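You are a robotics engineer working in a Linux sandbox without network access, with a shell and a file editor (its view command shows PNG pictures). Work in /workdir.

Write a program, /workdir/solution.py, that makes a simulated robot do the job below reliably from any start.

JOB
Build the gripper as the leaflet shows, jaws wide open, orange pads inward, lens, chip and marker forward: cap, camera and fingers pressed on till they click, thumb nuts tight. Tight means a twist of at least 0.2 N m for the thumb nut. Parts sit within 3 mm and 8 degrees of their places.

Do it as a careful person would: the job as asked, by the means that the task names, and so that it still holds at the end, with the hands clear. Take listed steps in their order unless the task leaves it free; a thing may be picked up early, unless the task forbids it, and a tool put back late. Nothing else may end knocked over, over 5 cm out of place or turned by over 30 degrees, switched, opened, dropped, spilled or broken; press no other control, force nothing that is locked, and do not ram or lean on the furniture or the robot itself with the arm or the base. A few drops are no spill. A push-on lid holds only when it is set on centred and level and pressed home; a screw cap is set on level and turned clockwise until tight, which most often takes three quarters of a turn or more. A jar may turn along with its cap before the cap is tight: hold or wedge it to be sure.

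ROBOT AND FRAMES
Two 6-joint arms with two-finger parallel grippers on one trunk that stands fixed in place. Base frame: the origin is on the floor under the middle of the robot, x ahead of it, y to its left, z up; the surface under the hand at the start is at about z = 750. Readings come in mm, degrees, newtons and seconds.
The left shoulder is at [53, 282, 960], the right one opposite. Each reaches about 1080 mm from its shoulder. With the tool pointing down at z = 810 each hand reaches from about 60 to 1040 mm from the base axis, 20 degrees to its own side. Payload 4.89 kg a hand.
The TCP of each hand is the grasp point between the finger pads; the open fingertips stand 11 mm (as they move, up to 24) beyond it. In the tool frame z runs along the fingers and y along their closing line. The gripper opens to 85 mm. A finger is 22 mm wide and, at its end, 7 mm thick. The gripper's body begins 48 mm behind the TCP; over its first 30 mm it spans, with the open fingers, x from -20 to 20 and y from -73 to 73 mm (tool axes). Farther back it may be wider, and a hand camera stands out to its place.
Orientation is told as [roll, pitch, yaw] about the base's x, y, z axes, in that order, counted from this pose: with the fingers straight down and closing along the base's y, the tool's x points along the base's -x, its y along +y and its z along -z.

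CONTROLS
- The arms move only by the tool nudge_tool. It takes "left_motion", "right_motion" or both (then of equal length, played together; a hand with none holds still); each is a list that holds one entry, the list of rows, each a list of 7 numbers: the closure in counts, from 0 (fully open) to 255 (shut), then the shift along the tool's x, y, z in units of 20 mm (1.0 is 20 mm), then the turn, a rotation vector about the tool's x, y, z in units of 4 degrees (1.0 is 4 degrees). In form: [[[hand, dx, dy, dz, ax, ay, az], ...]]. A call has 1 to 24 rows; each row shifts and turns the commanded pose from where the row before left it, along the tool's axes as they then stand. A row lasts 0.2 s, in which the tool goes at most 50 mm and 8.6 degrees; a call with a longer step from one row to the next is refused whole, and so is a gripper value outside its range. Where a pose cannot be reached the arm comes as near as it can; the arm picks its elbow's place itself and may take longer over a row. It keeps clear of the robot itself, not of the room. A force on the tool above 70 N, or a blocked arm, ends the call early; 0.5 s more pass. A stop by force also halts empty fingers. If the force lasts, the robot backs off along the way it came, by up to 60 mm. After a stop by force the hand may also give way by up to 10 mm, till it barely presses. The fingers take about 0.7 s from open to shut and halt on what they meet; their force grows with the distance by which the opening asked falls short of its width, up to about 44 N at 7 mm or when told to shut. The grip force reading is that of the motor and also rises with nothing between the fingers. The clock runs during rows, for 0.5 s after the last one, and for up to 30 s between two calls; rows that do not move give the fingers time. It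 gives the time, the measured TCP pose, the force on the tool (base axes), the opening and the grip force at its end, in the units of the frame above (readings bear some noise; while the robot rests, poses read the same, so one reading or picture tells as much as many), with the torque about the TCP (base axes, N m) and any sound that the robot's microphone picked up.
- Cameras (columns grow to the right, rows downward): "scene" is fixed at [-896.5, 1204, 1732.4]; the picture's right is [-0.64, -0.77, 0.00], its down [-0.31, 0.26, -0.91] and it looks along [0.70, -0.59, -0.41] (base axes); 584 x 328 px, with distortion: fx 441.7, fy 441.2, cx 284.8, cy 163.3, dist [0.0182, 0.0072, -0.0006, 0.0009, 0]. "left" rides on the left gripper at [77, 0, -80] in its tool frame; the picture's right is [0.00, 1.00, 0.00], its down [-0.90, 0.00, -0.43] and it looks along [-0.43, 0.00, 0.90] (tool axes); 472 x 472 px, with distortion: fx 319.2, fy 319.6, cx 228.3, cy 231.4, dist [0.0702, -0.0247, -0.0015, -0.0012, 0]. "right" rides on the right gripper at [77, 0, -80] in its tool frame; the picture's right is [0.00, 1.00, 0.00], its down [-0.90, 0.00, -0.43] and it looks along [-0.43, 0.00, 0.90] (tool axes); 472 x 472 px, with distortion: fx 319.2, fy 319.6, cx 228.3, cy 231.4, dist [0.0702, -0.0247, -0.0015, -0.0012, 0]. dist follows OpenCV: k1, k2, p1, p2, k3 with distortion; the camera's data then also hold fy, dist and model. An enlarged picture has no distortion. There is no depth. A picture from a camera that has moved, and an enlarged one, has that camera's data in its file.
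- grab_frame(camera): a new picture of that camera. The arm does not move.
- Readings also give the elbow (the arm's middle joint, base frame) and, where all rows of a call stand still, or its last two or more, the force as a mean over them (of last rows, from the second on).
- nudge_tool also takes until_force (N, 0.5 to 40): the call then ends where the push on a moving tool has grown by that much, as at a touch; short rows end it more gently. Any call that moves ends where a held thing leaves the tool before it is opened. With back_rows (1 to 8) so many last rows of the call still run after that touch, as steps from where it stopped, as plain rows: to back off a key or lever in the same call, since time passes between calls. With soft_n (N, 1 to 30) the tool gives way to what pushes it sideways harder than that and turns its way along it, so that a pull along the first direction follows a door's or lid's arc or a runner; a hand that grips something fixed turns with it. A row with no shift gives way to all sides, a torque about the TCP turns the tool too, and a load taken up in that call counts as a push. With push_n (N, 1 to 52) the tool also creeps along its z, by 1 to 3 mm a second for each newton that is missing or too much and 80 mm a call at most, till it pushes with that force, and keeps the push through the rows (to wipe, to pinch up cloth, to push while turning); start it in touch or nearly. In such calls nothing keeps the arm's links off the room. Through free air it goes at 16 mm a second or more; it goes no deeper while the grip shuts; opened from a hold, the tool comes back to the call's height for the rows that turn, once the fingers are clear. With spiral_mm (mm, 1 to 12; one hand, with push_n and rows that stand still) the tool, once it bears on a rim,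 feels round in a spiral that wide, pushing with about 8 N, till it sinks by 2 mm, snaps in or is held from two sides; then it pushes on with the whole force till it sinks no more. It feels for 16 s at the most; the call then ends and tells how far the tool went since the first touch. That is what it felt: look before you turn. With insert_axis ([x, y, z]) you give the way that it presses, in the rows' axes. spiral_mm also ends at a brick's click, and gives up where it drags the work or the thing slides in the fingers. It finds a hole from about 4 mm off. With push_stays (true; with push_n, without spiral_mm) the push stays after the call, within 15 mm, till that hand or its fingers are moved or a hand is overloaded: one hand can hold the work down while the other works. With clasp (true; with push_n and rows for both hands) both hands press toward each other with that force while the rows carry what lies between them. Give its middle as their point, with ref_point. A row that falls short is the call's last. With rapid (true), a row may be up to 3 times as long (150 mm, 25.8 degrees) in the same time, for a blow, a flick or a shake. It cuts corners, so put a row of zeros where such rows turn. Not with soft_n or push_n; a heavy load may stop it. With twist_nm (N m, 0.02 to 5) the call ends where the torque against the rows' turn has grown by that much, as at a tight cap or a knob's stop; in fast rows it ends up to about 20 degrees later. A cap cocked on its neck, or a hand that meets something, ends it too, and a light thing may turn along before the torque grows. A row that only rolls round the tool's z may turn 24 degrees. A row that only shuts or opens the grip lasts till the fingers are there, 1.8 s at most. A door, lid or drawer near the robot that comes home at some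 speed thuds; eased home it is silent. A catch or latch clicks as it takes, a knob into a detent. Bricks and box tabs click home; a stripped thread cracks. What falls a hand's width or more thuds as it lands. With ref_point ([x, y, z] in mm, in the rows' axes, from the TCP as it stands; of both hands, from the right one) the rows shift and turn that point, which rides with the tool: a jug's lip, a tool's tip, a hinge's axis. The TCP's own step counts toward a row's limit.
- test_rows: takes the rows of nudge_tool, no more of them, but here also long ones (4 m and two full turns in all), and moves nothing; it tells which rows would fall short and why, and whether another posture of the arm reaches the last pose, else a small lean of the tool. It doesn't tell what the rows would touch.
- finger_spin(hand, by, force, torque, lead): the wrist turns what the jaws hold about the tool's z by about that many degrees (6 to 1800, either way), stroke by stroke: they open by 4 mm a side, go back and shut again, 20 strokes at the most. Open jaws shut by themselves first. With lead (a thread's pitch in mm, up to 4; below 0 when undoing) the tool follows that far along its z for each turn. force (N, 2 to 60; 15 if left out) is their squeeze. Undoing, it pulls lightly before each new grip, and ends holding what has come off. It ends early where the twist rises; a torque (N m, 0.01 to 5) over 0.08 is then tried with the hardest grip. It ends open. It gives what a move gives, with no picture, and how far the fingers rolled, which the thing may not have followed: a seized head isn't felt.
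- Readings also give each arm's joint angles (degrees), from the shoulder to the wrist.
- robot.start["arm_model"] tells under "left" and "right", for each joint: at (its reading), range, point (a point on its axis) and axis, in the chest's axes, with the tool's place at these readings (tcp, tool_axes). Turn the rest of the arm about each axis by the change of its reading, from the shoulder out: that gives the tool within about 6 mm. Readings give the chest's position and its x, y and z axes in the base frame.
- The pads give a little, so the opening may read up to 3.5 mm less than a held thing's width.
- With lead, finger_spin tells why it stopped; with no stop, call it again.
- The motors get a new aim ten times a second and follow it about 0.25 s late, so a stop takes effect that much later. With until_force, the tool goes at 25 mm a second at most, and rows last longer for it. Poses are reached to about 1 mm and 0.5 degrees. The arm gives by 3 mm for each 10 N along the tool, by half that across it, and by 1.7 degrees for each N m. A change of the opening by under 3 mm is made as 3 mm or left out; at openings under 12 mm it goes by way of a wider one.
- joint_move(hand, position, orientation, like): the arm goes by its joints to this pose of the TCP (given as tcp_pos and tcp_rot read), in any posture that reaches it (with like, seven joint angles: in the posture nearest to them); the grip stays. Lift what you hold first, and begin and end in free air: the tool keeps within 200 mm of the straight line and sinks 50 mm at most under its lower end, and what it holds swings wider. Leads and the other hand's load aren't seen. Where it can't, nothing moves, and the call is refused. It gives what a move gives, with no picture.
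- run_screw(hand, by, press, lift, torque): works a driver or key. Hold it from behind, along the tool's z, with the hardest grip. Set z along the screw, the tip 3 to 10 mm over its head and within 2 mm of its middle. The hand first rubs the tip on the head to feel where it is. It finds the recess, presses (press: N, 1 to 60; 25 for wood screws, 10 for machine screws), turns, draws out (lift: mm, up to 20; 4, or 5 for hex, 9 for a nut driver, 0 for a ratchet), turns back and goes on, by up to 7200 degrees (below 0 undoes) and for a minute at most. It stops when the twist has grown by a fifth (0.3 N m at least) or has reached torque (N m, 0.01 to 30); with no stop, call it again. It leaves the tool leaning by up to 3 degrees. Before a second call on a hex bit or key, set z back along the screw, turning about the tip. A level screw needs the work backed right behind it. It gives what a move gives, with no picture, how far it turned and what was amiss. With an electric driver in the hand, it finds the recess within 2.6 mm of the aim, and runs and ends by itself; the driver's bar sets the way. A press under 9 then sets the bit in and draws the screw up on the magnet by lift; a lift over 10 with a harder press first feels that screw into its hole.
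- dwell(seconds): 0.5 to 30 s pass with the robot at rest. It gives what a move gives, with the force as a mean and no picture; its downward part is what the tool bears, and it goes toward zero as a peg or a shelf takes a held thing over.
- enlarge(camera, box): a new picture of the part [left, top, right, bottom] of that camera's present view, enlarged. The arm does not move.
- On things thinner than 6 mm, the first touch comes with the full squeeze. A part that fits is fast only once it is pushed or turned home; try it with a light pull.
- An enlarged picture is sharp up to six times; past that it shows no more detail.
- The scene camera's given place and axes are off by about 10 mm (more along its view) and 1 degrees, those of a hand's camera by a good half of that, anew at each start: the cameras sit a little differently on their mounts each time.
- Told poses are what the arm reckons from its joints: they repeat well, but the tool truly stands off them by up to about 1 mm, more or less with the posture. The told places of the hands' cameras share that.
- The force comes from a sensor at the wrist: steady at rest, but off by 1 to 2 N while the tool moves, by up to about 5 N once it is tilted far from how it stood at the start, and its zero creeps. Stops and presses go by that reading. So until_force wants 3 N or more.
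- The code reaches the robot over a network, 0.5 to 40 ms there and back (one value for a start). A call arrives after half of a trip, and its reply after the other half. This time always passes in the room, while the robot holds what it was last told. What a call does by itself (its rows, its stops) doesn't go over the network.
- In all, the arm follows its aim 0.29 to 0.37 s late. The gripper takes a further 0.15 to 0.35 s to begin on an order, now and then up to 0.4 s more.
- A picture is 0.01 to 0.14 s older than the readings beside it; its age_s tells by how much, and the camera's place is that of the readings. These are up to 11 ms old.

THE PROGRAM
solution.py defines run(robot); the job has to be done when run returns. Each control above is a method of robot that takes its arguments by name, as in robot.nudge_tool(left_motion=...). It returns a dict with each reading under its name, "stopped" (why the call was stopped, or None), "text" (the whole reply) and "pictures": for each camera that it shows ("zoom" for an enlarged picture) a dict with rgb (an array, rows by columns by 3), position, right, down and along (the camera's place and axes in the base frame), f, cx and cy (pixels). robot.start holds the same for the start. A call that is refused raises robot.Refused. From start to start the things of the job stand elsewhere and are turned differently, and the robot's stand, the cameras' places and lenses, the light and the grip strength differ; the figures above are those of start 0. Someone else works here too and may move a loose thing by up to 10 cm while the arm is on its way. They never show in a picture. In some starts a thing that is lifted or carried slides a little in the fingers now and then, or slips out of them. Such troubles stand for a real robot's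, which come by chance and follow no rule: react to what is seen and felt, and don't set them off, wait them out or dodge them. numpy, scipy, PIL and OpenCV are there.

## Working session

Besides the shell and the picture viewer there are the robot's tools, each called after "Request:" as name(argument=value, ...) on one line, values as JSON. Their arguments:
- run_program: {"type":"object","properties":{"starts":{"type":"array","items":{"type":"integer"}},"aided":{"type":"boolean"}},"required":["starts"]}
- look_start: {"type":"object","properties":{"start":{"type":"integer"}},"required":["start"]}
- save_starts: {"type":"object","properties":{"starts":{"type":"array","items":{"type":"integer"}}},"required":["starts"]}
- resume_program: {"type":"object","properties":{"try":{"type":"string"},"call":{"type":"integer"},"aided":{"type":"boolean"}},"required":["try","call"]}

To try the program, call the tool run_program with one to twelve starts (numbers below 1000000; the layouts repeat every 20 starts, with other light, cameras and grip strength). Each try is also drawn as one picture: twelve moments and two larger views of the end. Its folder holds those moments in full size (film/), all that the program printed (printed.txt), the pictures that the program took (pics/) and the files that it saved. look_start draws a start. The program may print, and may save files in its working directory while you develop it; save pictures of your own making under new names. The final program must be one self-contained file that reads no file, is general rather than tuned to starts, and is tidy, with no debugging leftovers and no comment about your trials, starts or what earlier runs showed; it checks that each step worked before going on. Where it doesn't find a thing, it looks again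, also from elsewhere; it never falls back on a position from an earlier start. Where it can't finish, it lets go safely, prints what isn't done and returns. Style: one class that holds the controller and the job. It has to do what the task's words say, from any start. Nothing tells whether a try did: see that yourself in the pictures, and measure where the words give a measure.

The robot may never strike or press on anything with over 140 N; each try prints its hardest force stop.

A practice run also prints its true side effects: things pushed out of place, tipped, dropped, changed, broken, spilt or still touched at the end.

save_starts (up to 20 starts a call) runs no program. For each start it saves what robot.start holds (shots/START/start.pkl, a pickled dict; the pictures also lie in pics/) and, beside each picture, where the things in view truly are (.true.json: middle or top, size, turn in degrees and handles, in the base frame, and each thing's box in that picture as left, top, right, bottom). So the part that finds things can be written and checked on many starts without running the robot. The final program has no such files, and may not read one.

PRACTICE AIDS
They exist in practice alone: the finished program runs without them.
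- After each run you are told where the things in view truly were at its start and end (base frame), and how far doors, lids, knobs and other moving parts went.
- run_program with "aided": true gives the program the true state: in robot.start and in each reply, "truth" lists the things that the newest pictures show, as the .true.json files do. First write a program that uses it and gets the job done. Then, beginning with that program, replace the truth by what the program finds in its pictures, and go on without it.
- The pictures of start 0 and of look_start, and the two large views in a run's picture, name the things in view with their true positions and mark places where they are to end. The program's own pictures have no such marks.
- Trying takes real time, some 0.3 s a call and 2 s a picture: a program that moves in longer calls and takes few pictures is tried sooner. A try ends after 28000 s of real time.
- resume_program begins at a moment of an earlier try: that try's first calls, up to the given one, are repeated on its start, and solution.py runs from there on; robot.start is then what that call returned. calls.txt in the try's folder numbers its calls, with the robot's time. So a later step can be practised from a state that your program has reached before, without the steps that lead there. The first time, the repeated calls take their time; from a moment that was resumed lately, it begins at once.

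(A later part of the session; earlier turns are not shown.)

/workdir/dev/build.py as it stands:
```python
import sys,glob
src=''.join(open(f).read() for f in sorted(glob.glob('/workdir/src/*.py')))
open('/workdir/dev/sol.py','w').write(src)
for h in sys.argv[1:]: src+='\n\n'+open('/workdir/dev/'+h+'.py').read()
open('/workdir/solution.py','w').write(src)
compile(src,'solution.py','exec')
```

```bash
cd /workdir && wc -l src/*.py && python3 dev/build.py rec h_steps && python3 -m py_compile solution.py && wc -l solution.py && grep -n "draw_open\|short_of_open\|WIDE_OPEN" src/*.py && df -h /workdir | tail -1 && free -m
```

```text
   256 src/a_geom.py
   239 src/b_parts.py
   176 src/c_vision.py
   340 src/c_vision2.py
   290 src/d_robot.py
   791 src/e_job.py
  2092 total
2164 solution.py
src/b_parts.py:234:WIDE_OPEN = 55
src/e_job.py:654:    def short_of_open(self, tip):
src/e_job.py:656:        return WIDE_OPEN - abs(apply(inverse(self.built['body'].place), tip.place[:3, 3])[0])
src/e_job.py:658:    def draw_open(self, hand):
src/e_job.py:661:        self.move(hand, pose(tip.place[:3, 0] * (self.short_of_open(tip) + 0.5)) @ self.arms[hand].aim, pace=1, until_force=6)
src/e_job.py:662:        self.note('  draw', self.short_of_open(tip), self.short_of_open(self.held(hand)), self.reply['stopped'], self.reply[hand + '_ft_force'])
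src/e_job.py:681:            self.draw_open(hand)
src/e_job.py:715:        return fit.merit > 0.25 and self.in_seat(todo, fit) and (part.name != 'tip' or self.short_of_open(fit) < 2)
/dev/vda        252G   15G   67G  18% /
               total        used        free      shared  buff/cache   available
Mem:            3984         411        3302          13         537        3573
Swap:              0           0           0
```

```bash
cd /workdir && cat src/e_job.py
```

```text
    def close_views(self, hand, point, radius, side=np.zeros(3)):
        """Three near pictures round a point: one from above and two aslant, from a side if one is given."""
        arm, roll = self.arms[hand], self.posture(hand, self.arms[hand].aim)[0]
        stations = ((0.12, 0), 10 * (radius > 70)), ((0.5, -0.42), 0), ((0.5, 0.42), 0)
        heights = sorted((190, 240, 300), key=lambda height: abs(height - 2.3 * radius))
        handy = sorted((upright(point, yaw) for yaw in range(0, 360, 20)),
                       key=lambda turn: (turn[:3, 0] @ side < 0.6, abs(self.posture(hand, turn)[0] - 0.7 * roll)))
        for spread, height, turn in product((1, 0.5), heights, handy):
            tools = [turn @ pose(height * np.r_[np.multiply(aside, spread), -1]) @ turned('y', lean) @ pose(-arm.mount[:3, 3])
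                     for aside, lean in stations]
            if all(self.free(hand, tool, 20 * spread) for tool in tools):
                views = []
                for tool in tools:
                    self.travel(hand, tool)
                    views.append(self.look(hand, point, radius))
                return views
        raise RuntimeError('there is no room to look from near')

    # -------------------------------------------------------------- surveying the table

    def survey(self):
        """Looks over the table, from other places each time, for the body, the mats and the loose parts."""
        squares = self.scan()
        views = [view for square in squares for view in (square.wide, square.sharp)]
        if self.calibrated:
            self.follow_body(squares, views)
        else:
            self.calibrate(squares, views)
        self.find_mats(squares, views)
        self.take_stock(squares, views)

    def scan(self):
        """Pictures of the whole table from above: for each square a wide one and a sharp one."""
        squares, variant = [], self.scans
        self.scans += 1
        for hand, side, places in (('right', -1, ((500, -450), (740, -450), (740, -225), (500, -225))),
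                                   ('left', 1, ((500, 450), (740, 450), (740, 225), (740, 0), (500, 0), (500, 225)))):
            self.take_turn(hand)
            ways = [upright((0, 0, 0), side * yaw) @ turned('y', 13) for yaw in np.roll((90, 50, 130), -variant)]
            for place in np.add(places, 35 * np.sin([1.6 * variant, 2.4 * variant])):
                tools = [pose(np.r_[place, height] - apply(way, MOUNT[:3, 3])) @ way for height in (1230, 1170) for way in ways]
                for tool in [tool for tool in tools if self.free(hand, tool, 15)][:1]:
                    self.travel(hand, tool)
                    squares.append(Record(place=place, wide=self.look(hand), sharp=self.look(hand, (*place, TABLE + 10), 165)))
        return squares

    def calibrate(self, squares, views):
        """Finds the leaflet's board and the body, and on the body how the two cameras truly sit."""
        front = []
        for y in 110, 0, -110:
            self.travel('left', upright((520, y, 1150), 0) @ turned('y', -15))
            front.append(self.look('left'))
        for hand, arm in self.arms.items():
            arm.white = table_colour([square.sharp for square in squares if square.sharp.hand == hand])
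        for view in views:
            view.white = self.arms[view.hand].white
        self.fixtures = leaflet_board(front)
        body = self.built['body'] = body_among(squares)
        found = {hand: self.calibrate_on(hand, body) for hand in HANDS}
        centre = np.r_[np.mean([one.place[:2, 3] for one in found.values()], axis=0), TABLE]
        body.place = pose(centre, found['left'].place[:3, :3])
        for hand, arm in self.arms.items():
            bias, offset = found[hand].errors
            arm.shift = centre - found[hand].place[:3, 3]
            arm.mount, arm.told, arm.bias = pose(-offset) @ found[hand].mount, pose(-offset) @ MOUNT, bias - arm.shift
            self.track(hand, anew=True)
        for view in views + front:
            view.pose = pose(self.arms[view.hand].shift) @ view.tool @ found[view.hand].mount
        self.fixtures, self.calibrated = leaflet_board(front), True

    def calibrate_on(self, hand, body):
        """A camera's pose on its hand and the body's place, from pictures of the body all round."""
        side, centre = 1 if hand == 'left' else -1, middle_of(body)
        self.take_turn(hand)
        views = []
        for yaw, tilt in (130, 0), (90, 10), (60, 22), (10, -18), (0, 0), (-50, -15):
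            for away, less in product((220, 260, 300), (1, 0.5, 0)):
                turn = upright((0, 0, 0), side * yaw) @ turned('y', tilt * less)
                tool = pose(centre - apply(turn @ MOUNT, away * UP)) @ turn
                if self.free(hand, tool, 35):
                    self.travel(hand, tool)
                    views.append(self.look(hand, centre, 100))
                    break
        found = calibration(views, body.form, body.place) if len(views) > 3 else None
        if not found or found.score < 0.45:
            raise RuntimeError('the %s camera could not be calibrated on the body' % hand)
        found.errors = reading_errors(views)
        self.note('calibrated', hand, found.score, change(MOUNT, found.mount), *found.errors)
        return found

    def move_built(self, place):
        """Takes the body, with all that is built on it, to stand at a place."""
        moved = place @ inverse(self.built['body'].place)
        for thing in self.built.values():
            thing.place = moved @ thing.place

    def follow_body(self, squares, views):
        """Finds the body again. If it is not where it was, it is sought all round that place."""
        body = self.built['body']
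        was, parts = body.place, [part for part in self.built.values() if part is not body]
        above = min(squares, key=lambda square: np.linalg.norm(square.place - was[:2, 3])).wide

        def sought(place):
            self.move_built(place)
            return slid([above], body.form, place, np.mgrid[-120:121:3, -120:121:3, :1].reshape(3, -1).T, parts)

        def fitted(place):
            self.move_built(place)
            return refine(sharpest(views, middle_of(body)), body.form, place, (4, 3, 2, 1.2, 0.7, 0.4), parts,
                          trust=(10, 10, 0.3, 0.1, 0.1, 10), play=0.4, limit=1200)

        fits = [fitted(was)]
        if fits[0].score < 0.5:
            rough = sorted((sought(was @ turned('z', yaw)) for yaw in range(-48, 49, 3)), key=lambda fit: -fit.score)
            fits += [fitted(fit.place) for fit in rough[:6]]
        best = max(fits, key=lambda fit: fit.score)
        self.note('body again', [round(f.score, 2) for f in fits], change(was, best.place))
        self.move_built(best.place if best.score > 0.35 else was)

    def find_mats(self, squares, views):
        plans = [ground_plan(square.wide, (*square.place, TABLE + 8), 330) for square in squares if 150 < abs(square.place[1]) < 300]
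        mats = []
        for fit in find('mat', plans, views, tries=8) + self.named('mat'):
            if fit.merit > 0.35 and all(overlap(fit, mat) < 0.05 for mat in mats):
                mats.append(fit)
        if len(mats) < 2:
            raise RuntimeError('the mats are not in sight')
        self.fixtures = [thing for thing in self.fixtures if thing.name != 'mat'] + mats

    def likelihood(self, point):
        """How likely a part is to lie at a point: less so far from the mats."""
        beyond = min(np.abs(apply(inverse(mat.place), point)[:2]).max() for mat in self.named('mat')) - 150
        return 1 / (1 + (max(0, beyond) / 150) ** 2)

    def take_stock(self, squares, views):
        """Finds the parts that are not yet built in, and the camera's stand. Weak finds and unknown spots are kept as leads."""
        plans = [ground_plan(square.sharp, (*square.place, TABLE + 15), 175) for square in squares]
        mats, fits = self.named('mat'), []
        wanted = self.wanted() + Counter(stand=1 - len(self.named('stand')))
        for name in sorted(wanted, key=lambda name: -kind(name).form.radius):
            taken = [fit for fit in fits if fit.merit > 0.4] + [self.built['body']] + self.named('leaflet')
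            fits += find(name, plans, views, mats, tries=4 + 4 * wanted[name], taken=taken, wanted=wanted[name])
        fits += [borne_out(part.name, views, part.place, (), mats) for part in self.loose]
        self.loose, self.leads = [], []
        for fit in fits:
            fit.merit *= self.likelihood(middle_of(fit))
        for fit in sorted(fits, key=lambda fit: -fit.merit * fit.form.radius ** 0.3):
            others = [thing for thing in self.hiders() if thing.name not in ('stand', 'rails')]
            same = [other for other in self.leads + self.named('stand') if other.name == fit.name]
            if fit.merit < 0.06 or any(overlap(fit, other) > 0.4 for other in others + same):
                continue
            if wanted[fit.name] > 0 and fit.merit > (0.17 if fit.name in PLATES else 0.28):
                wanted[fit.name] -= 1
                (self.fixtures if fit.name == 'stand' else self.loose).append(fit)
            else:
                self.leads.append(fit)
        self.enter_rails()
        known = [thing for thing in self.hiders() if getattr(thing, 'merit', 1) > 0.35]
        self.strays = strays(views, known, mats, (640, 0), (310, 650))
        for stray in self.strays:
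            stray.merit *= self.likelihood(stray.point)
        self.note('stock', ' '.join('%s%.0f' % (t.name[:3], 100 * t.merit) for t in self.loose), '|', [(*s.point[:2].astype(int).tolist(), round(float(s.merit), 2)) for s in self.strays if s.merit > 0.3])

    def enter_rails(self):
        """Enters the rails in which the two plates stand at first, for they stay on the mat."""
        for part in self.loose:
            rails, known = Record(name='rails', form=rails_shape(), place=part.place), self.named('rails')
            if part.name in PLATES and angle(part.place[:3, 2], UP) < 10 and all(overlap(rails, other) < 0.1 for other in known):
                self.fixtures.append(rails)

    def wanted(self):
        return Counter(todo.name for todo in STEPS if todo.label not in self.built)

    # -------------------------------------------------------------- finding one part

    def candidates(self, name):
        """Where a part of a kind may be, the likeliest first: the parts that were found, then leads and unknown spots."""
        form, mats = kind(name).form, self.named('mat')
        spots = [Record(name=name, form=form, place=rested(form, pose(stray.point), mats), merit=stray.merit / 2) for stray in self.strays]
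        leads = []
        for lead in sorted([lead for lead in self.leads if lead.name == name] + spots, key=lambda lead: -lead.merit / (1 + self.failures(lead))):
            if all(overlap(lead, other) < 0.3 for other in leads + self.named(name)):
                leads.append(lead)
        return sorted(self.named(name), key=lambda part: (self.failures(part), angle(part.place[:3, 2], UP) // 30, -part.merit)) + leads[:6]

    def failures(self, part):
        """How often a part has been looked for in vain at its place."""
        return sum(other.name == part.name and overlap(other, part) > 0.3 for other in self.refuted)

    def identified(self, views, name, places, hiders, mats=None):
        """The best fit of a loose part to near pictures, begun from these places. A poor one is begun anew, tipped every way."""
        form = kind(name).form

        def fitted(place, widths=(2, 1.2)):
            fit = appraised(views, name, place, widths + (0.8, 0.4, 0.25, 0.2), hiders, mats, trust=(5, 12))
            fit.merit /= 1 + (intrusion(fit, [*self.built.values(), *self.named('leaflet')]) / 0.06) ** 2
            return fit

        best = best_of(map(fitted, places))
        for tip in 20, 35, 10:
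            if 0.12 < best.merit < 0.5:
                tipped = [nudged(best.place, np.r_[0, 0, 0, np.radians(tip) * np.array(axis)], middle_of(best)) for axis in AXES]
                shifts = np.mgrid[-12:13:2, -12:13:2, -12:13:3].reshape(3, -1).T
                best = best_of([best] + [fitted(slid(views, form, place, shifts, hiders).place, (4, 3, 2, 1.2)) for place in tipped])
        return likeliest(best, fitted)

    def perched(self, part):
        """Whether a part lies on something else than the table or a mat."""
        return height_over_floor(apply(part.place, part.form.edges.point), self.named('mat')) > 10

    def seen_near(self, hand, part):
        """The best fit of a loose part to near pictures of its place."""
        name, point, mats = part.name, middle_of(part), self.named('mat')
        radius = max(50, part.form.radius + 25)
        views = self.close_views(hand, point, radius)
        doubles = [other for other in self.loose + self.named('stand') if overlap(part, other) > 0.4]
        hiders = [other for other in self.hiders() if all(other is not double for double in doubles)]
        if self.perched(part):
            best = self.identified(views, name, [part.place], hiders)
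        else:
            fits = find(name, [ground_plan(views[0], point, radius + 20)], views, mats, 25, 10, hiders)[:3] + [part]
            best = self.identified(views, name, [fit.place for fit in fits], hiders, mats)
            if best.merit < 0.5:
                fits = fallen(name, views, point, radius + 20, (4,), hiders)[:3] + [tried_out(name, views, middle_of(best), mats, hiders)]
                best = self.identified(views, name, [fit.place for fit in fits + [best]], hiders, mats)
        self.note('inspect', name, part.merit, best.merit, middle_of(best), angle(best.place[:3, 2], UP), 'floor', height_over_floor(apply(best.place, best.form.edges.point), mats), views=views, items=[best])
        return best

    def inspect(self, hand, part):
        """A loose part as it is seen from near, or None if it is not there. One that turns up well aside gets a second look."""
        best = self.seen_near(hand, part)
        if best.merit > 0.22 and np.linalg.norm((middle_of(best) - middle_of(part))[:2]) > 25:
            best = self.seen_near(hand, best)
        return best if best.merit > (0.42 if self.perched(best) else 0.34) else None

    def on_body(self, todo):
        """The part for a step, as a list, if it has fallen on the body or was left unfinished in its seat."""
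        body, hiders = self.built['body'], self.hiders()
        views = self.close_views(self.hand_for(body), apply(body.place, 50 * UP), 120)
        self.see_carrier(views, todo)
        fits = fallen(todo.name, views, middle_of(body), 140, (4, 22, 42, 62), hiders)
        places = [fit.place for fit in fits if intrusion(fit, self.built.values()) < 0.2][:12]
        places += [lifted(self.seat(todo), height) for height in np.arange(0, todo.entry + 2, 4)]
        best = self.identified(views, todo.name, places, hiders)
        self.note('on body', best.merit, middle_of(best), views=views, items=[best])
< truncated lines 247-523 >
... was gripped' % load.name)
        load.place = inverse(view.tool) @ fit.place

    def let_go(self, hand, opening):
        """Opens the fingers a little and draws them back; the part that they held, where it was left."""
        arm, part = self.arms[hand], self.held(hand)
        self.set_jaws(hand, opening)
        arm.load = None
        self.move(hand, drawn_back(arm.aim, 15), drawn_back(arm.aim, 50), pace=15)
        return part

    def put_down(self, hand, put):
        """Lowers the held part on a mat as planned, allowing for how it sits in the hand, and lets it go."""
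        load = self.arms[hand].load
        goal = put.tool @ load.place
        self.lift(hand)
        self.travel(hand, lifted(put.tool, 30))
        self.see_load(hand, self.look(hand, middle_of(self.held(hand)), load.form.radius + 15))
        tool = nearest(load.name, goal, put.tool @ load.place) @ inverse(load.place)
        for height, pace, force in (18, 5, 8), (4, 5, 5), (-11, 2, 3):
            if not self.move(hand, lifted(tool, height), pace=pace, until_force=force, rest=0):
                break
        self.note('  put', change(tool, self.tool(hand)), bool(self.reply['stopped']), self.reply[hand + '_ft_force'])
        self.loose.append(self.let_go(hand, put.opening))
        return self.loose[-1]

    def see_carrier(self, views, todo, hiders=()):
        """Puts right the places of the body and of the part that carries a seat, from pictures."""
        body, carrier = self.built['body'], self.built[todo.carrier]
        fit = refine(views, body.form, body.place, (2, 1.5, 0.8, 0.4, 0.2), self.hiders(body) + list(hiders),
                     trust=(2, 2, 0.5, 0.15, 0.15, 0.5), play=0.05, limit=2500)
        self.note('  base', round(fit.score, 2), change(body.place, fit.place, (0, 0, 50)), views=views, items=[Record(form=body.form, place=fit.place)])
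        if fit.score < 0.3:
            raise RuntimeError('the body is not where it was')
        self.move_built(fit.place)
        if carrier is not body:
            fit = refine(views, carrier.form, carrier.place, (1.5, 1, 0.6, 0.3, 0.2), self.hiders(carrier) + list(hiders),
                         trust=(1.5, 1.5, 0.1, 0.3, 0.3, 1.5), play=0.05, limit=1200)
            self.note('  carrier', round(fit.score, 2), change(carrier.place, fit.place), views=views, items=[Record(form=carrier.form, place=fit.place)])
            carrier.place = fit.place

    def home(self, hand, todo):
        """The tool's pose with the held part in its seat."""
        return nearest(todo.name, self.seat(todo), self.held(hand).place) @ inverse(self.arms[hand].load.place)

    def above_home(self, hand, todo):
        return (self.tool(hand) - self.home(hand, todo))[2, 3]

    def line_up(self, hand, todo, height):
        """Brings the held part to a height straight over its seat."""
        for _ in range(3):
            held = self.held(hand)
            view = self.look(hand, (middle_of(held) + self.seat(todo)[:3, 3]) / 2, max(55, held.form.radius + 20))
            self.see_carrier([view], todo, [held])
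            self.see_load(hand, view)
            goal = lifted(self.home(hand, todo), height)
            self.note('  correct', change(view.tool, goal))
            if tilt_of(goal) > 15 or room_for(self.home(hand, todo), self.width(hand), self.things()) < -1 - todo.early:
                raise RuntimeError('the %s has shifted too far in the fingers' % todo.name)
            self.carry(hand, goal, pace=5, until_force=8)
            if max(gap(view.tool, goal)) < 2.5:
                return

    def lower_in(self, hand, todo, put):
        """Sets the held part into its seat, as far as it goes lightly."""
        arm, hover = self.arms[hand], todo.entry + 6
        start = lifted(put.tool, hover - todo.early)
        self.travel(hand, next((lifted(start, up) for up in range(10, 90, 10) if self.free(hand, lifted(start, up), 10)), lifted(start, 90)))
        self.carry(hand, start, pace=6, until_force=6)
        for spiral in 2.5, 2.5, 4:
            self.line_up(hand, todo, hover)
            home = self.home(hand, todo)
            self.move(hand, lifted(home, todo.early or -2), pace=3, until_force=6, rest=0)
            self.note('  down', round(self.above_home(hand, todo), 2), bool(self.reply['stopped']), self.reply[hand + '_ft_force'])
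            if self.holds(hand) and self.above_home(hand, todo) > todo.short + 1.5:
                self.wait(hand, push_n=10, spiral_mm=spiral, insert_axis=(-UP @ arm.aim[:3, :3]).tolist())
                self.note('  spiral', change(home, self.tool(hand)), self.reply['stopped'], self.reply.get('heard'), self.reply[hand + '_ft_force'])
            if not self.holds(hand):
                raise RuntimeError('the %s slipped out of the fingers' % todo.label)
            if self.clicked or self.above_home(hand, todo) < todo.short + 2:
                return
            self.move(hand, lifted(home, hover), pace=6, until_force=14)
        raise RuntimeError('the %s does not go in' % todo.label)

    def press_home(self, hand, todo):
        """Presses the held part down, harder and harder, until it clicks. Without a click it has to stand a light pull."""
        self.set_jaws(hand, 0)
        for force in 15, 22, 30, 38, 45:
            if not self.clicked:
                self.wait(hand, 5, push_n=force)
                self.note('  press', force, self.above_home(hand, todo), self.reply['stopped'], self.reply[hand + '_ft_force'], self.reply.get('heard'))
        self.wait(hand, 6, push_n=2)
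        self.note('  eased', self.above_home(hand, todo), self.reply[hand + '_ft_force'], self.clicked)
        if not self.clicked and self.move(hand, lifted(self.arms[hand].aim, 5), pace=1, until_force=6):
            raise RuntimeError('the %s does not click in' % todo.label)

    def twist(self, hand, degrees):
        """Turns the tool clockwise by a little; the torque against that turn which it then bears at rest."""
        self.play(hand, [self.arms[hand].aim @ turned('z', degrees)] * 4)
        return self.reply[hand + '_moment'][2]

    def screw_down(self, hand, todo):
        """Turns the held nut down its stud, stroke by stroke, until it stands the twist that counts as tight."""
        arm, width, turned_by = self.arms[hand], self.arms[hand].load.width, 0
        top = np.r_[self.seat(todo)[:2, 3], self.tool(hand)[2, 3]]
        for _ in range(16):
            before = self.posture(hand, arm.aim)[0]
            running = self.roll(hand, max(10, 155 - before), push_n=4, twist_nm=0.12)
            turned_by += self.posture(hand, arm.aim)[0] - before
            self.note('  run', turned_by, self.tool(hand)[:3, 3] - top, running, self.reply[hand + '_moment'], self.reply[hand + '_ft_force'], self.width(hand))
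            if not self.holds(hand):
                raise RuntimeError('the %s slipped out of the fingers' % todo.label)
            self.set_jaws(hand, width + 8)
            level = aligning(arm.aim[:3, 2], -UP) @ arm.aim
            self.move(hand, pose(top - UP * min(turned_by / 360, 6), level[:3, :3]))
            self.roll(hand, -155 - self.posture(hand, arm.aim)[0])
            if not running and self.tighten(hand):
                return
            self.set_jaws(hand, width - 8)
        raise RuntimeError('the %s does not get tight' % todo.label)

    def tighten(self, hand):
        """Grips the nut hard and turns it on bit by bit; whether it has stood well over 0.2 N m."""
        slack, most = self.twist(hand, 0), 0
        self.set_jaws(hand, 0)
        for _ in range(20):
            if most < 0.3:
                most = max(most, self.twist(hand, 3) - slack)
                self.note('  tighten', slack, self.reply[hand + '_moment'], self.posture(hand, self.arms[hand].aim)[0], self.reply[hand + '_finger_force'], self.reply.get('heard'))
        return most > 0.24

    def short_of_open(self, tip):
        """How much farther out a fingertip on its finger would stand with the jaws wide open."""
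        return WIDE_OPEN - abs(apply(inverse(self.built['body'].place), tip.place[:3, 3])[0])

    def draw_open(self, hand):
        """Draws a jaw wide open by the fingertip that the hand has just put on it."""
        tip = self.held(hand)
        self.move(hand, pose(tip.place[:3, 0] * (self.short_of_open(tip) + 0.5)) @ self.arms[hand].aim, pace=1, until_force=6)
        self.note('  draw', self.short_of_open(tip), self.short_of_open(self.held(hand)), self.reply['stopped'], self.reply[hand + '_ft_force'])

    # -------------------------------------------------------------- the job

    def in_seat(self, todo, part):
        off, turn = mismatch(part.name, part.place, self.seat(todo))
        return off < 2.5 and turn < 6

    def insert(self, hand, todo, put):
        """Puts the held part in its seat, unless it is there already, makes it fast and lets it go."""
        self.clicked = False
        if not self.in_seat(todo, self.held(hand)):
            self.lift(hand)
            self.lower_in(hand, todo, put)
        if todo.click:
            self.press_home(hand, todo)
        if todo.name == 'nut':
            self.screw_down(hand, todo)
        if todo.name == 'tip':
            self.draw_open(hand)
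        part = self.built[todo.label] = self.let_go(hand, put.opening)
        part.place = nearest(part.name, self.seat(todo), part.place)

    def build_in(self, todo):
        """Takes a loose part to its seat, by way of a mat where it has to be gripped anew; the hand that did it."""
        part = None
        for moves in range(8):
            part, hand = self.locate(todo, part)
            plan = self.plan(hand, part, todo, moves)
            if not plan:
                self.shove(hand, part)
                continue
            self.note('plan', hand, plan.final, 'cost', plan.grasp.cost, plan.pick.cost, plan.put.cost, 'tilt', tilt_of(plan.pick.tool), tilt_of(plan.put.tool), 'w', plan.grasp.width, plan.pick.opening)
            self.shunned += [plan.pick.tool, plan.put.tool]
            self.grip(hand, part, plan)
            part = self.insert(hand, todo, plan.put) if plan.final else self.put_down(hand, plan.put)
            del self.shunned[-2:]
            if plan.final:
                return hand
        raise RuntimeError('no grasp of the %s serves at its seat' % todo.label)

    def seen_in_seat(self, todo, views):
        """Whether pictures show a part that has been built in where it belongs, the right way round, and a fingertip wide open."""
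        part = self.built[todo.label]
        part.place = nearest(part.name, self.seat(todo), part.place)

        def fitted(place):
            return appraised(views, part.name, place, (2, 1.2, 0.6, 0.3, 0.2), self.hiders(part), trust=(3, 4), play=0.1, limit=1000)

        fit = fitted(part.place)
        if todo.label not in self.done:
            fit = likeliest(fit, fitted, favour=1.35)
        self.note('CHECK', todo.label, round(fit.merit, 2), change(inverse(self.built['body'].place) @ nearest(part.name, self.seat(todo), fit.place), inverse(self.built['body'].place) @ fit.place, part.form.middle), views=views, items=[fit])
        return fit.merit > 0.25 and self.in_seat(todo, fit) and (part.name != 'tip' or self.short_of_open(fit) < 2)

    def check(self, hand, todo):
        """Looks at a part in its seat from near. If it does not sit right, it counts as loose again."""
        part = self.built[todo.label]
        front = -self.built['body'].place[:3, 1] * (part.name in PLATES)
        views = self.close_views(hand, middle_of(part), max(55, part.form.radius + 20), front)
        self.see_carrier(views, todo)
        if not self.seen_in_seat(todo, views):
            del self.built[todo.label]
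            raise RuntimeError('the %s does not sit right' % todo.label)
        self.done.add(todo.label)

    def clear(self, hand):
        """Parks a hand. What it still holds goes back to the table or, failing that, is set down where it is."""
        arm = self.arms[hand]
        self.wait(hand, 5)
        if self.holds(hand):
            if arm.load.refuge and self.move(hand, lifted(arm.aim, 40), pace=5, until_force=14):
                self.travel(hand, lifted(arm.load.refuge.pop(), 30))
            self.move(hand, lifted(arm.aim, TABLE - arm.aim[2, 3]), pace=3, until_force=4)
            self.loose.append(self.let_go(hand, arm.load.width + 8))
        elif arm.aim[2, 3] < TABLE + 200:
            self.note('  clear', hand, arm.load and 'DROPPED ' + arm.load.name, arm.aim[:3, 3])
            self.move(hand, drawn_back(arm.aim, 50), pace=15)
        arm.load = None
        self.park(hand)

    def install(self, todo):
        """Builds one part in and checks it. After a trouble it clears the hands and looks over the table anew."""
        for _ in range(10):
            try:
                if not self.oriented:
                    for hand in HANDS:
                        self.clear(hand)
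                    self.survey()
                    self.oriented = True
                if todo.label in self.built:
                    self.check(self.hand_for(self.built[todo.label]), todo)
                else:
                    self.check(self.build_in(todo), todo)
                return True
            except Exception as trouble:
                print('Trouble with the %s: %s' % (todo.label, trouble))
                self.note('TROUBLE', repr(trouble), '' if isinstance(trouble, RuntimeError) else __import__('traceback').format_exc())
                self.troubled.add(todo.name)
                self.oriented = False
        return False

    def review(self):
        """Looks over the finished gripper; a part on its outside that seems amiss has to be checked again."""
        body = self.built['body']
        views = self.close_views(self.hand_for(body), apply(body.place, 75 * UP), 115)
        self.see_carrier(views, STEPS[0])
        for todo in STEPS:
            self.built[todo.label].place = nearest(todo.name, self.seat(todo), self.built[todo.label].place)
        self.done -= {todo.label for todo in STEPS if todo.name in EXPOSED and not self.seen_in_seat(todo, views)}

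    def finish(self, action, *arguments):
        """One of the last actions, whose trouble is told but does not keep the others from being done."""
        try:
            action(*arguments)
        except Exception as trouble:
            print('Trouble at the end: %s' % trouble)

    def build(self):
        if all(self.install(todo) for todo in STEPS):
            self.finish(self.review)
            all(todo.label in self.done or self.install(todo) for todo in STEPS)
        for hand in HANDS * 2:
            self.finish(self.clear, hand)
        missing = [todo.label for todo in STEPS if todo.label not in self.done]
        print('Not done: %s.' % ', '.join(missing) if missing else 'The gripper is built.')


def run(robot):
    Assembler(robot).build()
```

Request:
run_program(starts=[322,303,307,315,317,328,331,320])

```text
start 322: the program ran to its end; ended at 1955 s after 1141 calls; force stops 0; side effects: none; picture: runs/023_start322/film.png
truly, at the start (base frame, mm): gripper body middle [590.0, -78.0, 789.0], turned -146.0 degrees; gear motor middle [557.0, 376.0, 777.0], turned -120.0 degrees; pinion gear middle [652.0, 323.0, 764.0], turned 73.0 degrees; gear rack middle [738.0, 365.0, 773.0], turned 25.0 degrees; guide roller middle [514.0, 289.0, 758.0], turned -94.0 degrees; cover strip middle [522.0, -294.0, 762.0], turned -43.0 degrees; rubber fingertip middle [504.0, -410.0, 761.0], turned -85.0 degrees; gear rack middle [576.0, 96.0, 771.0], turned 83.0 degrees; guide roller middle [640.0, 271.0, 764.0], turned 153.0 degrees; cover strip middle [626.0, -292.0, 763.0], turned -90.0 degrees; rubber fingertip middle [603.0, -422.0, 774.0], turned 175.0 degrees; marker tile middle [680.0, -410.0, 785.0], turned -90.0 degrees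; driver card middle [738.0, -410.0, 785.0], turned -90.0 degrees; shaft cap middle [662.0, 179.0, 765.0], turned -92.0 degrees; thumb nut middle [728.0, 296.0, 765.0], turned -65.0 degrees; gripper finger middle [790.0, -399.0, 761.0], turned -157.0 degrees
truly, at the end (base frame, mm): gripper body middle [590.0, -78.0, 789.0], turned -146.0 degrees; gear motor middle [588.0, -75.0, 794.0], turned 124.0 degrees; pinion gear middle [588.0, -75.0, 802.0], turned 35.0 degrees; gear rack middle [568.0, -100.0, 812.0], turned -146.0 degrees; guide roller middle [609.0, -106.0, 802.0], turned -142.0 degrees; cover strip middle [609.0, -107.0, 814.0], turned 34.0 degrees; rubber fingertip middle [543.0, -105.0, 876.0], turned -146.0 degrees; gear rack middle [608.0, -51.0, 812.0], turned 34.0 degrees; guide roller middle [568.0, -45.0, 802.0], turned -164.0 degrees; cover strip middle [567.0, -45.0, 814.0], turned 34.0 degrees; rubber fingertip middle [633.0, -46.0, 876.0], turned 34.0 degrees; marker tile middle [595.0, -6.0, 797.0], turned -146.0 degrees; driver card middle [519.0, -54.0, 797.0], turned -147.0 degrees; shaft cap middle [588.0, -75.0, 815.0], turned -129.0 degrees; thumb nut middle [568.0, -45.0, 826.0], turned -127.0 degrees; gripper finger middle [638.0, -42.0, 844.0], turned 34.0 degrees
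Trouble with the front roller: the roller has been moved
The gripper is built.
t 1955.5

start 303: the program ran to its end; ended at 1326 s after 799 calls; force stops 0; side effects: none; picture: runs/023_start303/film.png
truly, at the start (base frame, mm): gripper body middle [510.0, -10.0, 789.0], turned 13.0 degrees; gear motor middle [476.0, 370.0, 780.0], turned -81.0 degrees; pinion gear middle [425.0, 244.0, 763.0], turned 154.0 degrees; gear rack middle [565.0, 425.0, 772.0], turned -12.0 degrees; guide roller middle [644.0, 401.0, 764.0], turned -122.0 degrees; cover strip middle [449.0, -219.0, 763.0], turned 88.0 degrees; rubber fingertip middle [444.0, -425.0, 766.0], turned -2.0 degrees; gear rack middle [555.0, 238.0, 774.0], turned -89.0 degrees; guide roller middle [554.0, 352.0, 764.0], turned -52.0 degrees; cover strip middle [574.0, -251.0, 763.0], turned -99.0 degrees; rubber fingertip middle [498.0, -332.0, 774.0], turned -2.0 degrees; marker tile middle [580.0, -360.0, 785.0], turned -90.0 degrees; driver card middle [638.0, -360.0, 785.0], turned -90.0 degrees; shaft cap middle [677.0, 285.0, 762.0], turned -16.0 degrees; thumb nut middle [610.0, 337.0, 765.0], turned 160.0 degrees; gripper finger middle [411.0, -339.0, 764.0], turned -128.0 degrees
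truly, at the end (base frame, mm): gripper body middle [510.0, -10.0, 789.0], turned 13.0 degrees; gear motor middle [511.0, -13.0, 794.0], turned -167.0 degrees; pinion gear middle [511.0, -13.0, 802.0], turned 108.0 degrees; gear rack middle [484.0, -30.0, 812.0], turned -167.0 degrees; cover strip middle [503.0, 24.0, 814.0], turned 13.0 degrees; rubber fingertip middle [562.0, 0.0, 876.0], turned 13.0 degrees; gear rack middle [537.0, 4.0, 812.0], turned 13.0 degrees; cover strip middle [519.0, -49.0, 814.0], turned -167.0 degrees; rubber fingertip middle [459.0, -25.0, 876.0], turned -167.0 degrees; marker tile middle [480.0, -77.0, 797.0], turned 13.0 degrees; driver card middle [567.0, -58.0, 797.0], turned 13.0 degrees; shaft cap middle [511.0, -13.0, 815.0], turned -88.0 degrees; thumb nut middle [519.0, -49.0, 826.0], turned 95.0 degrees; gripper finger middle [568.0, 1.0, 844.0], turned 13.0 degrees; thumb nut middle [503.0, 23.0, 826.0], turned -159.0 degrees; gripper finger middle [453.0, -27.0, 844.0], turned -167.0 degrees
The gripper is built.
t 1326.3

start 307: the program ran to its end; ended at 1661 s after 995 calls; force stops 0; side effects: none; picture: runs/023_start307/film.png
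truly, at the start (base frame, mm): gripper body middle [669.0, -22.0, 789.0], turned -24.0 degrees; gear motor middle [597.0, 427.0, 777.0], turned -146.0 degrees; pinion gear middle [524.0, 362.0, 763.0], turned -78.0 degrees; gear rack middle [653.0, 348.0, 774.0], turned -94.0 degrees; guide roller middle [610.0, 360.0, 764.0], turned 126.0 degrees; cover strip middle [515.0, -280.0, 761.0], turned -120.0 degrees; rubber fingertip middle [668.0, -217.0, 774.0], turned 34.0 degrees; gear rack middle [662.0, 163.0, 774.0], turned 130.0 degrees; guide roller middle [727.0, 305.0, 764.0], turned 27.0 degrees; cover strip middle [626.0, -242.0, 763.0], turned -90.0 degrees; rubber fingertip middle [633.0, -382.0, 774.0], turned -104.0 degrees; marker tile middle [680.0, -360.0, 785.0], turned -90.0 degrees; driver card middle [738.0, -360.0, 785.0], turned -90.0 degrees; shaft cap middle [511.0, 156.0, 760.0], turned -11.0 degrees; thumb nut middle [742.0, 239.0, 765.0], turned -100.0 degrees; gripper finger middle [792.0, -244.0, 761.0], turned 174.0 degrees
truly, at the end (base frame, mm): gripper body middle [669.0, -22.0, 789.0], turned -24.0 degrees; gear motor middle [668.0, -25.0, 794.0], turned 67.0 degrees; pinion gear middle [668.0, -25.0, 802.0], turned 157.0 degrees; gear rack middle [699.0, -27.0, 812.0], turned -23.0 degrees; cover strip middle [683.0, 10.0, 814.0], turned 156.0 degrees; rubber fingertip middle [619.0, -2.0, 876.0], turned 156.0 degrees; gear rack middle [636.0, -20.0, 812.0], turned 156.0 degrees; cover strip middle [652.0, -58.0, 814.0], turned 156.0 degrees; rubber fingertip middle [717.0, -45.0, 876.0], turned -23.0 degrees; marker tile middle [605.0, -56.0, 797.0], turned -23.0 degrees; driver card middle [686.0, -94.0, 797.0], turned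 -23.0 degrees; shaft cap middle [668.0, -25.0, 815.0], turned 17.0 degrees; thumb nut middle [683.0, 10.0, 826.0], turned 172.0 degrees; gripper finger middle [613.0, 0.0, 844.0], turned 156.0 degrees; thumb nut middle [653.0, -58.0, 826.0], turned 12.0 degrees; gripper finger middle [723.0, -48.0, 844.0], turned -23.0 degrees
Trouble with the pinion: the pinion was stopped or lost on its way: stopped in row 9 (left hand): the held thing left the tool; the commanded pose is now the measured one
Trouble with the driver card: the right hand was stopped on its way: stopped in row 5 (right hand): the held thing left the tool; the commanded pose is now the measured one
Trouble with the right finger: the finger was stopped or lost on its way: stopped in row 8 (right hand): the held thing left the tool; the commanded pose is now the measured one
The gripper is built.
t 1660.6

start 315: the program ran to its end; ended at 1459 s after 870 calls; force stops 0; side effects: none; picture: runs/023_start315/film.png
truly, at the start (base frame, mm): gripper body middle [592.0, -40.0, 789.0], turned 8.0 degrees; gear motor middle [512.0, 324.0, 780.0], turned 179.0 degrees; pinion gear middle [495.0, 216.0, 764.0], turned 61.0 degrees; gear rack middle [606.0, 303.0, 774.0], turned -90.0 degrees; guide roller middle [620.0, 374.0, 756.0], turned -179.0 degrees; cover strip middle [518.0, -292.0, 763.0], turned -90.0 degrees; rubber fingertip middle [481.0, -267.0, 774.0], turned -178.0 degrees; gear rack middle [606.0, 181.0, 774.0], turned -90.0 degrees; guide roller middle [652.0, 301.0, 764.0], turned -162.0 degrees; cover strip middle [576.0, -292.0, 763.0], turned -90.0 degrees; rubber fingertip middle [525.0, -444.0, 774.0], turned -168.0 degrees; marker tile middle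 [630.0, -410.0, 785.0], turned -90.0 degrees; driver card middle [688.0, -410.0, 785.0], turned -90.0 degrees; shaft cap middle [459.0, 147.0, 760.0], turned 102.0 degrees; thumb nut middle [705.0, 367.0, 761.0], turned -177.0 degrees; gripper finger middle [662.0, -226.0, 769.0], turned 135.0 degrees
truly, at the end (base frame, mm): gripper body middle [592.0, -40.0, 789.0], turned 8.0 degrees; gear motor middle [592.0, -43.0, 794.0], turned 98.0 degrees; pinion gear middle [592.0, -43.0, 802.0], turned 8.0 degrees; gear rack middle [564.0, -56.0, 812.0], turned -172.0 degrees; cover strip middle [587.0, -6.0, 814.0], turned 8.0 degrees; rubber fingertip middle [646.0, -36.0, 876.0], turned 8.0 degrees; gear rack middle [621.0, -29.0, 812.0], turned 8.0 degrees; cover strip middle [597.0, -80.0, 814.0], turned 8.0 degrees; rubber fingertip middle [539.0, -50.0, 876.0], turned -172.0 degrees; marker tile middle [555.0, -104.0, 797.0], turned 7.0 degrees; driver card middle [644.0, -93.0, 797.0], turned 8.0 degrees; shaft cap middle [592.0, -43.0, 815.0], turned 84.0 degrees; thumb nut middle [587.0, -6.0, 826.0], turned 33.0 degrees; gripper finger middle [652.0, -35.0, 844.0], turned 8.0 degrees; thumb nut middle [597.0, -80.0, 826.0], turned 152.0 degrees; gripper finger middle [533.0, -51.0, 844.0], turned -172.0 degrees
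Trouble with the right fingertip: the right hand was stopped on its way: stopped in row 19 (right hand): the held thing left the tool; the commanded pose is now the measured one
The gripper is built.
t 1458.6

start 317: the program ran to its end; ended at 1247 s after 769 calls; force stops 0; side effects: none; picture: runs/023_start317/film.png
truly, at the start (base frame, mm): gripper body middle [492.0, -55.0, 789.0], turned 9.0 degrees; gear motor middle [459.0, 365.0, 778.0], turned 94.0 degrees; pinion gear middle [500.0, 270.0, 764.0], turned 170.0 degrees; gear rack middle [558.0, 304.0, 774.0], turned -86.0 degrees; guide roller middle [612.0, 264.0, 764.0], turned 118.0 degrees; cover strip middle [435.0, -320.0, 763.0], turned 116.0 degrees; rubber fingertip middle [683.0, -325.0, 766.0], turned 0.0 degrees; gear rack middle [451.0, 136.0, 774.0], turned -96.0 degrees; guide roller middle [450.0, 281.0, 764.0], turned -76.0 degrees; cover strip middle [526.0, -292.0, 763.0], turned -90.0 degrees; rubber fingertip middle [516.0, -429.0, 774.0], turned 170.0 degrees; marker tile middle [580.0, -410.0, 785.0], turned -90.0 degrees; driver card middle [638.0, -410.0, 785.0], turned -90.0 degrees; shaft cap middle [631.0, 107.0, 757.0], turned 116.0 degrees; thumb nut middle [643.0, 373.0, 761.0], turned 38.0 degrees; gripper finger middle [433.0, -451.0, 769.0], turned -107.0 degrees
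truly, at the end (base frame, mm): gripper body middle [493.0, -55.0, 789.0], turned 9.0 degrees; gear motor middle [492.0, -58.0, 794.0], turned 9.0 degrees; pinion gear middle [493.0, -58.0, 802.0], turned 99.0 degrees; gear rack middle [465.0, -72.0, 812.0], turned -171.0 degrees; cover strip middle [499.0, -94.0, 814.0], turned -171.0 degrees; rubber fingertip middle [546.0, -50.0, 876.0], turned 8.0 degrees; gear rack middle [521.0, -44.0, 812.0], turned 8.0 degrees; cover strip middle [488.0, -21.0, 814.0], turned 9.0 degrees; rubber fingertip middle [440.0, -65.0, 876.0], turned -171.0 degrees; marker tile middle [457.0, -119.0, 797.0], turned 9.0 degrees; driver card middle [546.0, -107.0, 797.0], turned 9.0 degrees; shaft cap middle [492.0, -58.0, 815.0], turned 121.0 degrees; thumb nut middle [487.0, -21.0, 826.0], turned -104.0 degrees; gripper finger middle [552.0, -49.0, 844.0], turned 8.0 degrees; thumb nut middle [499.0, -94.0, 826.0], turned -147.0 degrees; gripper finger middle [434.0, -66.0, 844.0], turned -171.0 degrees
The gripper is built.
t 1246.6

start 328: the program ran to its end; ended at 2200 s after 1212 calls; force stops 0; side effects: gr nut0 on the floor; picture: runs/023_start328/film.png
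truly, at the start (base frame, mm): gripper body middle [561.0, -116.0, 789.0], turned -94.0 degrees; gear motor middle [576.0, 241.0, 780.0], turned 66.0 degrees; pinion gear middle [693.0, 162.0, 764.0], turned -106.0 degrees; gear rack middle [541.0, 169.0, 774.0], turned -165.0 degrees; guide roller middle [651.0, 247.0, 764.0], turned 25.0 degrees; cover strip middle [472.0, -306.0, 762.0], turned 4.0 degrees; rubber fingertip middle [484.0, -535.0, 760.0], turned -102.0 degrees; gear rack middle [614.0, 54.0, 772.0], turned 103.0 degrees; guide roller middle [469.0, 286.0, 758.0], turned 92.0 degrees; cover strip middle [576.0, -342.0, 763.0], turned -90.0 degrees; rubber fingertip middle [553.0, -450.0, 774.0], turned 138.0 degrees; marker tile middle [630.0, -460.0, 785.0], turned -90.0 degrees; driver card middle [688.0, -460.0, 785.0], turned -90.0 degrees; shaft cap middle [492.0, 45.0, 757.0], turned -142.0 degrees; thumb nut middle [706.0, 317.0, 761.0], turned -67.0 degrees; gripper finger middle [733.0, -323.0, 761.0], turned -168.0 degrees
truly, at the end (base frame, mm): gripper body middle [561.0, -116.0, 789.0], turned -94.0 degrees; gear rack middle [566.0, -147.0, 812.0], turned -94.0 degrees; cover strip middle [522.0, -113.0, 814.0], turned 86.0 degrees; rubber fingertip middle [484.0, -535.0, 760.0], turned -102.0 degrees; gear rack middle [552.0, -86.0, 812.0], turned 85.0 degrees; cover strip middle [595.0, -119.0, 814.0], turned 86.0 degrees; rubber fingertip middle [553.0, -450.0, 774.0], turned 138.0 degrees; marker tile middle [630.0, -460.0, 785.0], turned -90.0 degrees; driver card middle [688.0, -460.0, 785.0], turned -90.0 degrees; shaft cap middle [558.0, -117.0, 815.0], turned -119.0 degrees; thumb nut middle [167.0, 177.0, 7.0],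 turned 0.0 degrees; gripper finger middle [733.0, -323.0, 761.0], turned -168.0 degrees; thumb nut middle [522.0, -113.0, 826.0], turned 17.0 degrees; gripper finger middle [653.0, -393.0, 769.0], turned 145.0 degrees; wrist camera middle [453.0, -454.0, 759.0], turned 161.0 degrees; kitting board middle [600.0, -390.0, 761.0], turned -90.0 degrees
Trouble with the rear nut: the left hand was stopped on its way: stopped in row 6 (left hand): the held thing left the tool; the commanded pose is now the measured one
Trouble with the rear nut: no nut is in sight
Trouble with the rear nut: no nut is in sight
Trouble with the rear nut: no nut is in sight
Trouble with the rear nut: no nut is in sight
Trouble with the rear nut: no nut is in sight
Trouble with the rear nut: no nut is in sight
Trouble with the rear nut: no nut is in sight
Trouble with the rear nut: no nut is in sight
Trouble with the rear nut: no nut is in sight
Not done: rear nut, camera, driver card, marker tile, left finger, right finger, left fingertip, right fingertip.
t 2199.9

start 331: the program ran to its end; ended at 1493 s after 890 calls; force stops 0; side effects: none; picture: runs/023_start331/film.png
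truly, at the start (base frame, mm): gripper body middle [607.0, -28.0, 789.0], turned -32.0 degrees; gear motor middle [551.0, 357.0, 777.0], turned -80.0 degrees; pinion gear middle [590.0, 226.0, 764.0], turned -76.0 degrees; gear rack middle [661.0, 293.0, 774.0], turned -86.0 degrees; guide roller middle [749.0, 258.0, 764.0], turned -163.0 degrees; cover strip middle [547.0, -230.0, 763.0], turned -104.0 degrees; rubber fingertip middle [506.0, -337.0, 760.0], turned -25.0 degrees; gear rack middle [756.0, 339.0, 774.0], turned -22.0 degrees; guide roller middle [545.0, 243.0, 764.0], turned -165.0 degrees; cover strip middle [626.0, -292.0, 763.0], turned -90.0 degrees; rubber fingertip middle [744.0, -332.0, 774.0], turned -95.0 degrees; marker tile middle [680.0, -410.0, 785.0], turned -90.0 degrees; driver card middle [738.0, -410.0, 785.0], turned -90.0 degrees; shaft cap middle [578.0, 131.0, 765.0], turned 87.0 degrees; thumb nut middle [568.0, 295.0, 765.0], turned 78.0 degrees; gripper finger middle [690.0, -281.0, 769.0], turned -113.0 degrees
truly, at the end (base frame, mm): gripper body middle [607.0, -28.0, 789.0], turned -33.0 degrees; gear motor middle [606.0, -31.0, 794.0], turned -32.0 degrees; pinion gear middle [606.0, -31.0, 802.0], turned -27.0 degrees; gear rack middle [635.0, -38.0, 812.0], turned -32.0 degrees; cover strip middle [586.0, -62.0, 814.0], turned 147.0 degrees; rubber fingertip middle [650.0, -58.0, 876.0], turned -33.0 degrees; gear rack middle [576.0, -23.0, 812.0], turned 148.0 degrees; cover strip middle [626.0, 0.0, 814.0], turned -33.0 degrees; rubber fingertip middle [561.0, -2.0, 876.0], turned 147.0 degrees; marker tile middle [539.0, -53.0, 797.0], turned -33.0 degrees; driver card middle [614.0, -102.0, 797.0], turned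 -33.0 degrees; shaft cap middle [606.0, -31.0, 815.0], turned 144.0 degrees; thumb nut middle [586.0, -62.0, 826.0], turned -25.0 degrees; gripper finger middle [655.0, -62.0, 844.0], turned -32.0 degrees; thumb nut middle [626.0, 0.0, 826.0], turned 30.0 degrees; gripper finger middle [556.0, 1.0, 844.0], turned 148.0 degrees
Trouble with the front nut: the left hand was stopped on its way: stopped in row 5 (left hand): the held thing left the tool; the commanded pose is now the measured one
The gripper is built.
t 1493.5

start 320: the program ran to its end; ended at 1307 s after 811 calls; force stops 0; side effects: none; picture: runs/023_start320/film.png
truly, at the start (base frame, mm): gripper body middle [601.0, -92.0, 789.0], turned -150.0 degrees; gear motor middle [534.0, 244.0, 780.0], turned 178.0 degrees; pinion gear middle [527.0, 175.0, 764.0], turned -8.0 degrees; gear rack middle [619.0, 338.0, 771.0], turned -121.0 degrees; guide roller middle [688.0, 312.0, 764.0], turned 37.0 degrees; cover strip middle [520.0, -342.0, 762.0], turned 129.0 degrees; rubber fingertip middle [694.0, -539.0, 761.0], turned -173.0 degrees; gear rack middle [655.0, 97.0, 774.0], turned -2.0 degrees; guide roller middle [699.0, 236.0, 764.0], turned -94.0 degrees; cover strip middle [640.0, -357.0, 763.0], turned -90.0 degrees; rubber fingertip middle [708.0, -424.0, 774.0], turned 92.0 degrees; marker tile middle [680.0, -460.0, 785.0], turned -90.0 degrees; driver card middle [738.0, -460.0, 785.0], turned -90.0 degrees; shaft cap middle [783.0, 303.0, 757.0], turned 153.0 degrees; thumb nut middle [583.0, 148.0, 765.0], turned -106.0 degrees; gripper finger middle [735.0, -280.0, 769.0], turned 41.0 degrees
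truly, at the end (base frame, mm): gripper body middle [601.0, -92.0, 789.0], turned -150.0 degrees; gear motor middle [599.0, -90.0, 794.0], turned 120.0 degrees; pinion gear middle [599.0, -90.0, 802.0], turned -60.0 degrees; gear rack middle [621.0, -66.0, 812.0], turned 30.0 degrees; cover strip middle [618.0, -122.0, 814.0], turned -150.0 degrees; rubber fingertip middle [553.0, -117.0, 876.0], turned -150.0 degrees; gear rack middle [578.0, -114.0, 812.0], turned -150.0 degrees; guide roller middle [582.0, -58.0, 802.0], turned -92.0 degrees; cover strip middle [582.0, -58.0, 814.0], turned 30.0 degrees; rubber fingertip middle [646.0, -63.0, 876.0], turned 29.0 degrees; marker tile middle [612.0, -20.0, 797.0], turned -150.0 degrees; driver card middle [533.0, -63.0, 797.0], turned -150.0 degrees; shaft cap middle [599.0, -90.0, 815.0], turned 108.0 degrees; thumb nut middle [581.0, -58.0, 826.0], turned -151.0 degrees; gripper finger middle [652.0, -60.0, 844.0], turned 30.0 degrees; thumb nut middle [618.0, -122.0, 826.0], turned -142.0 degrees
truly, parts that move: table scale tare button slides from 0 (shut) to 2 (open) mm: -0 at the start, -0 to -0 on the way, -0 at the end
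The gripper is built.
t 1306.5
```

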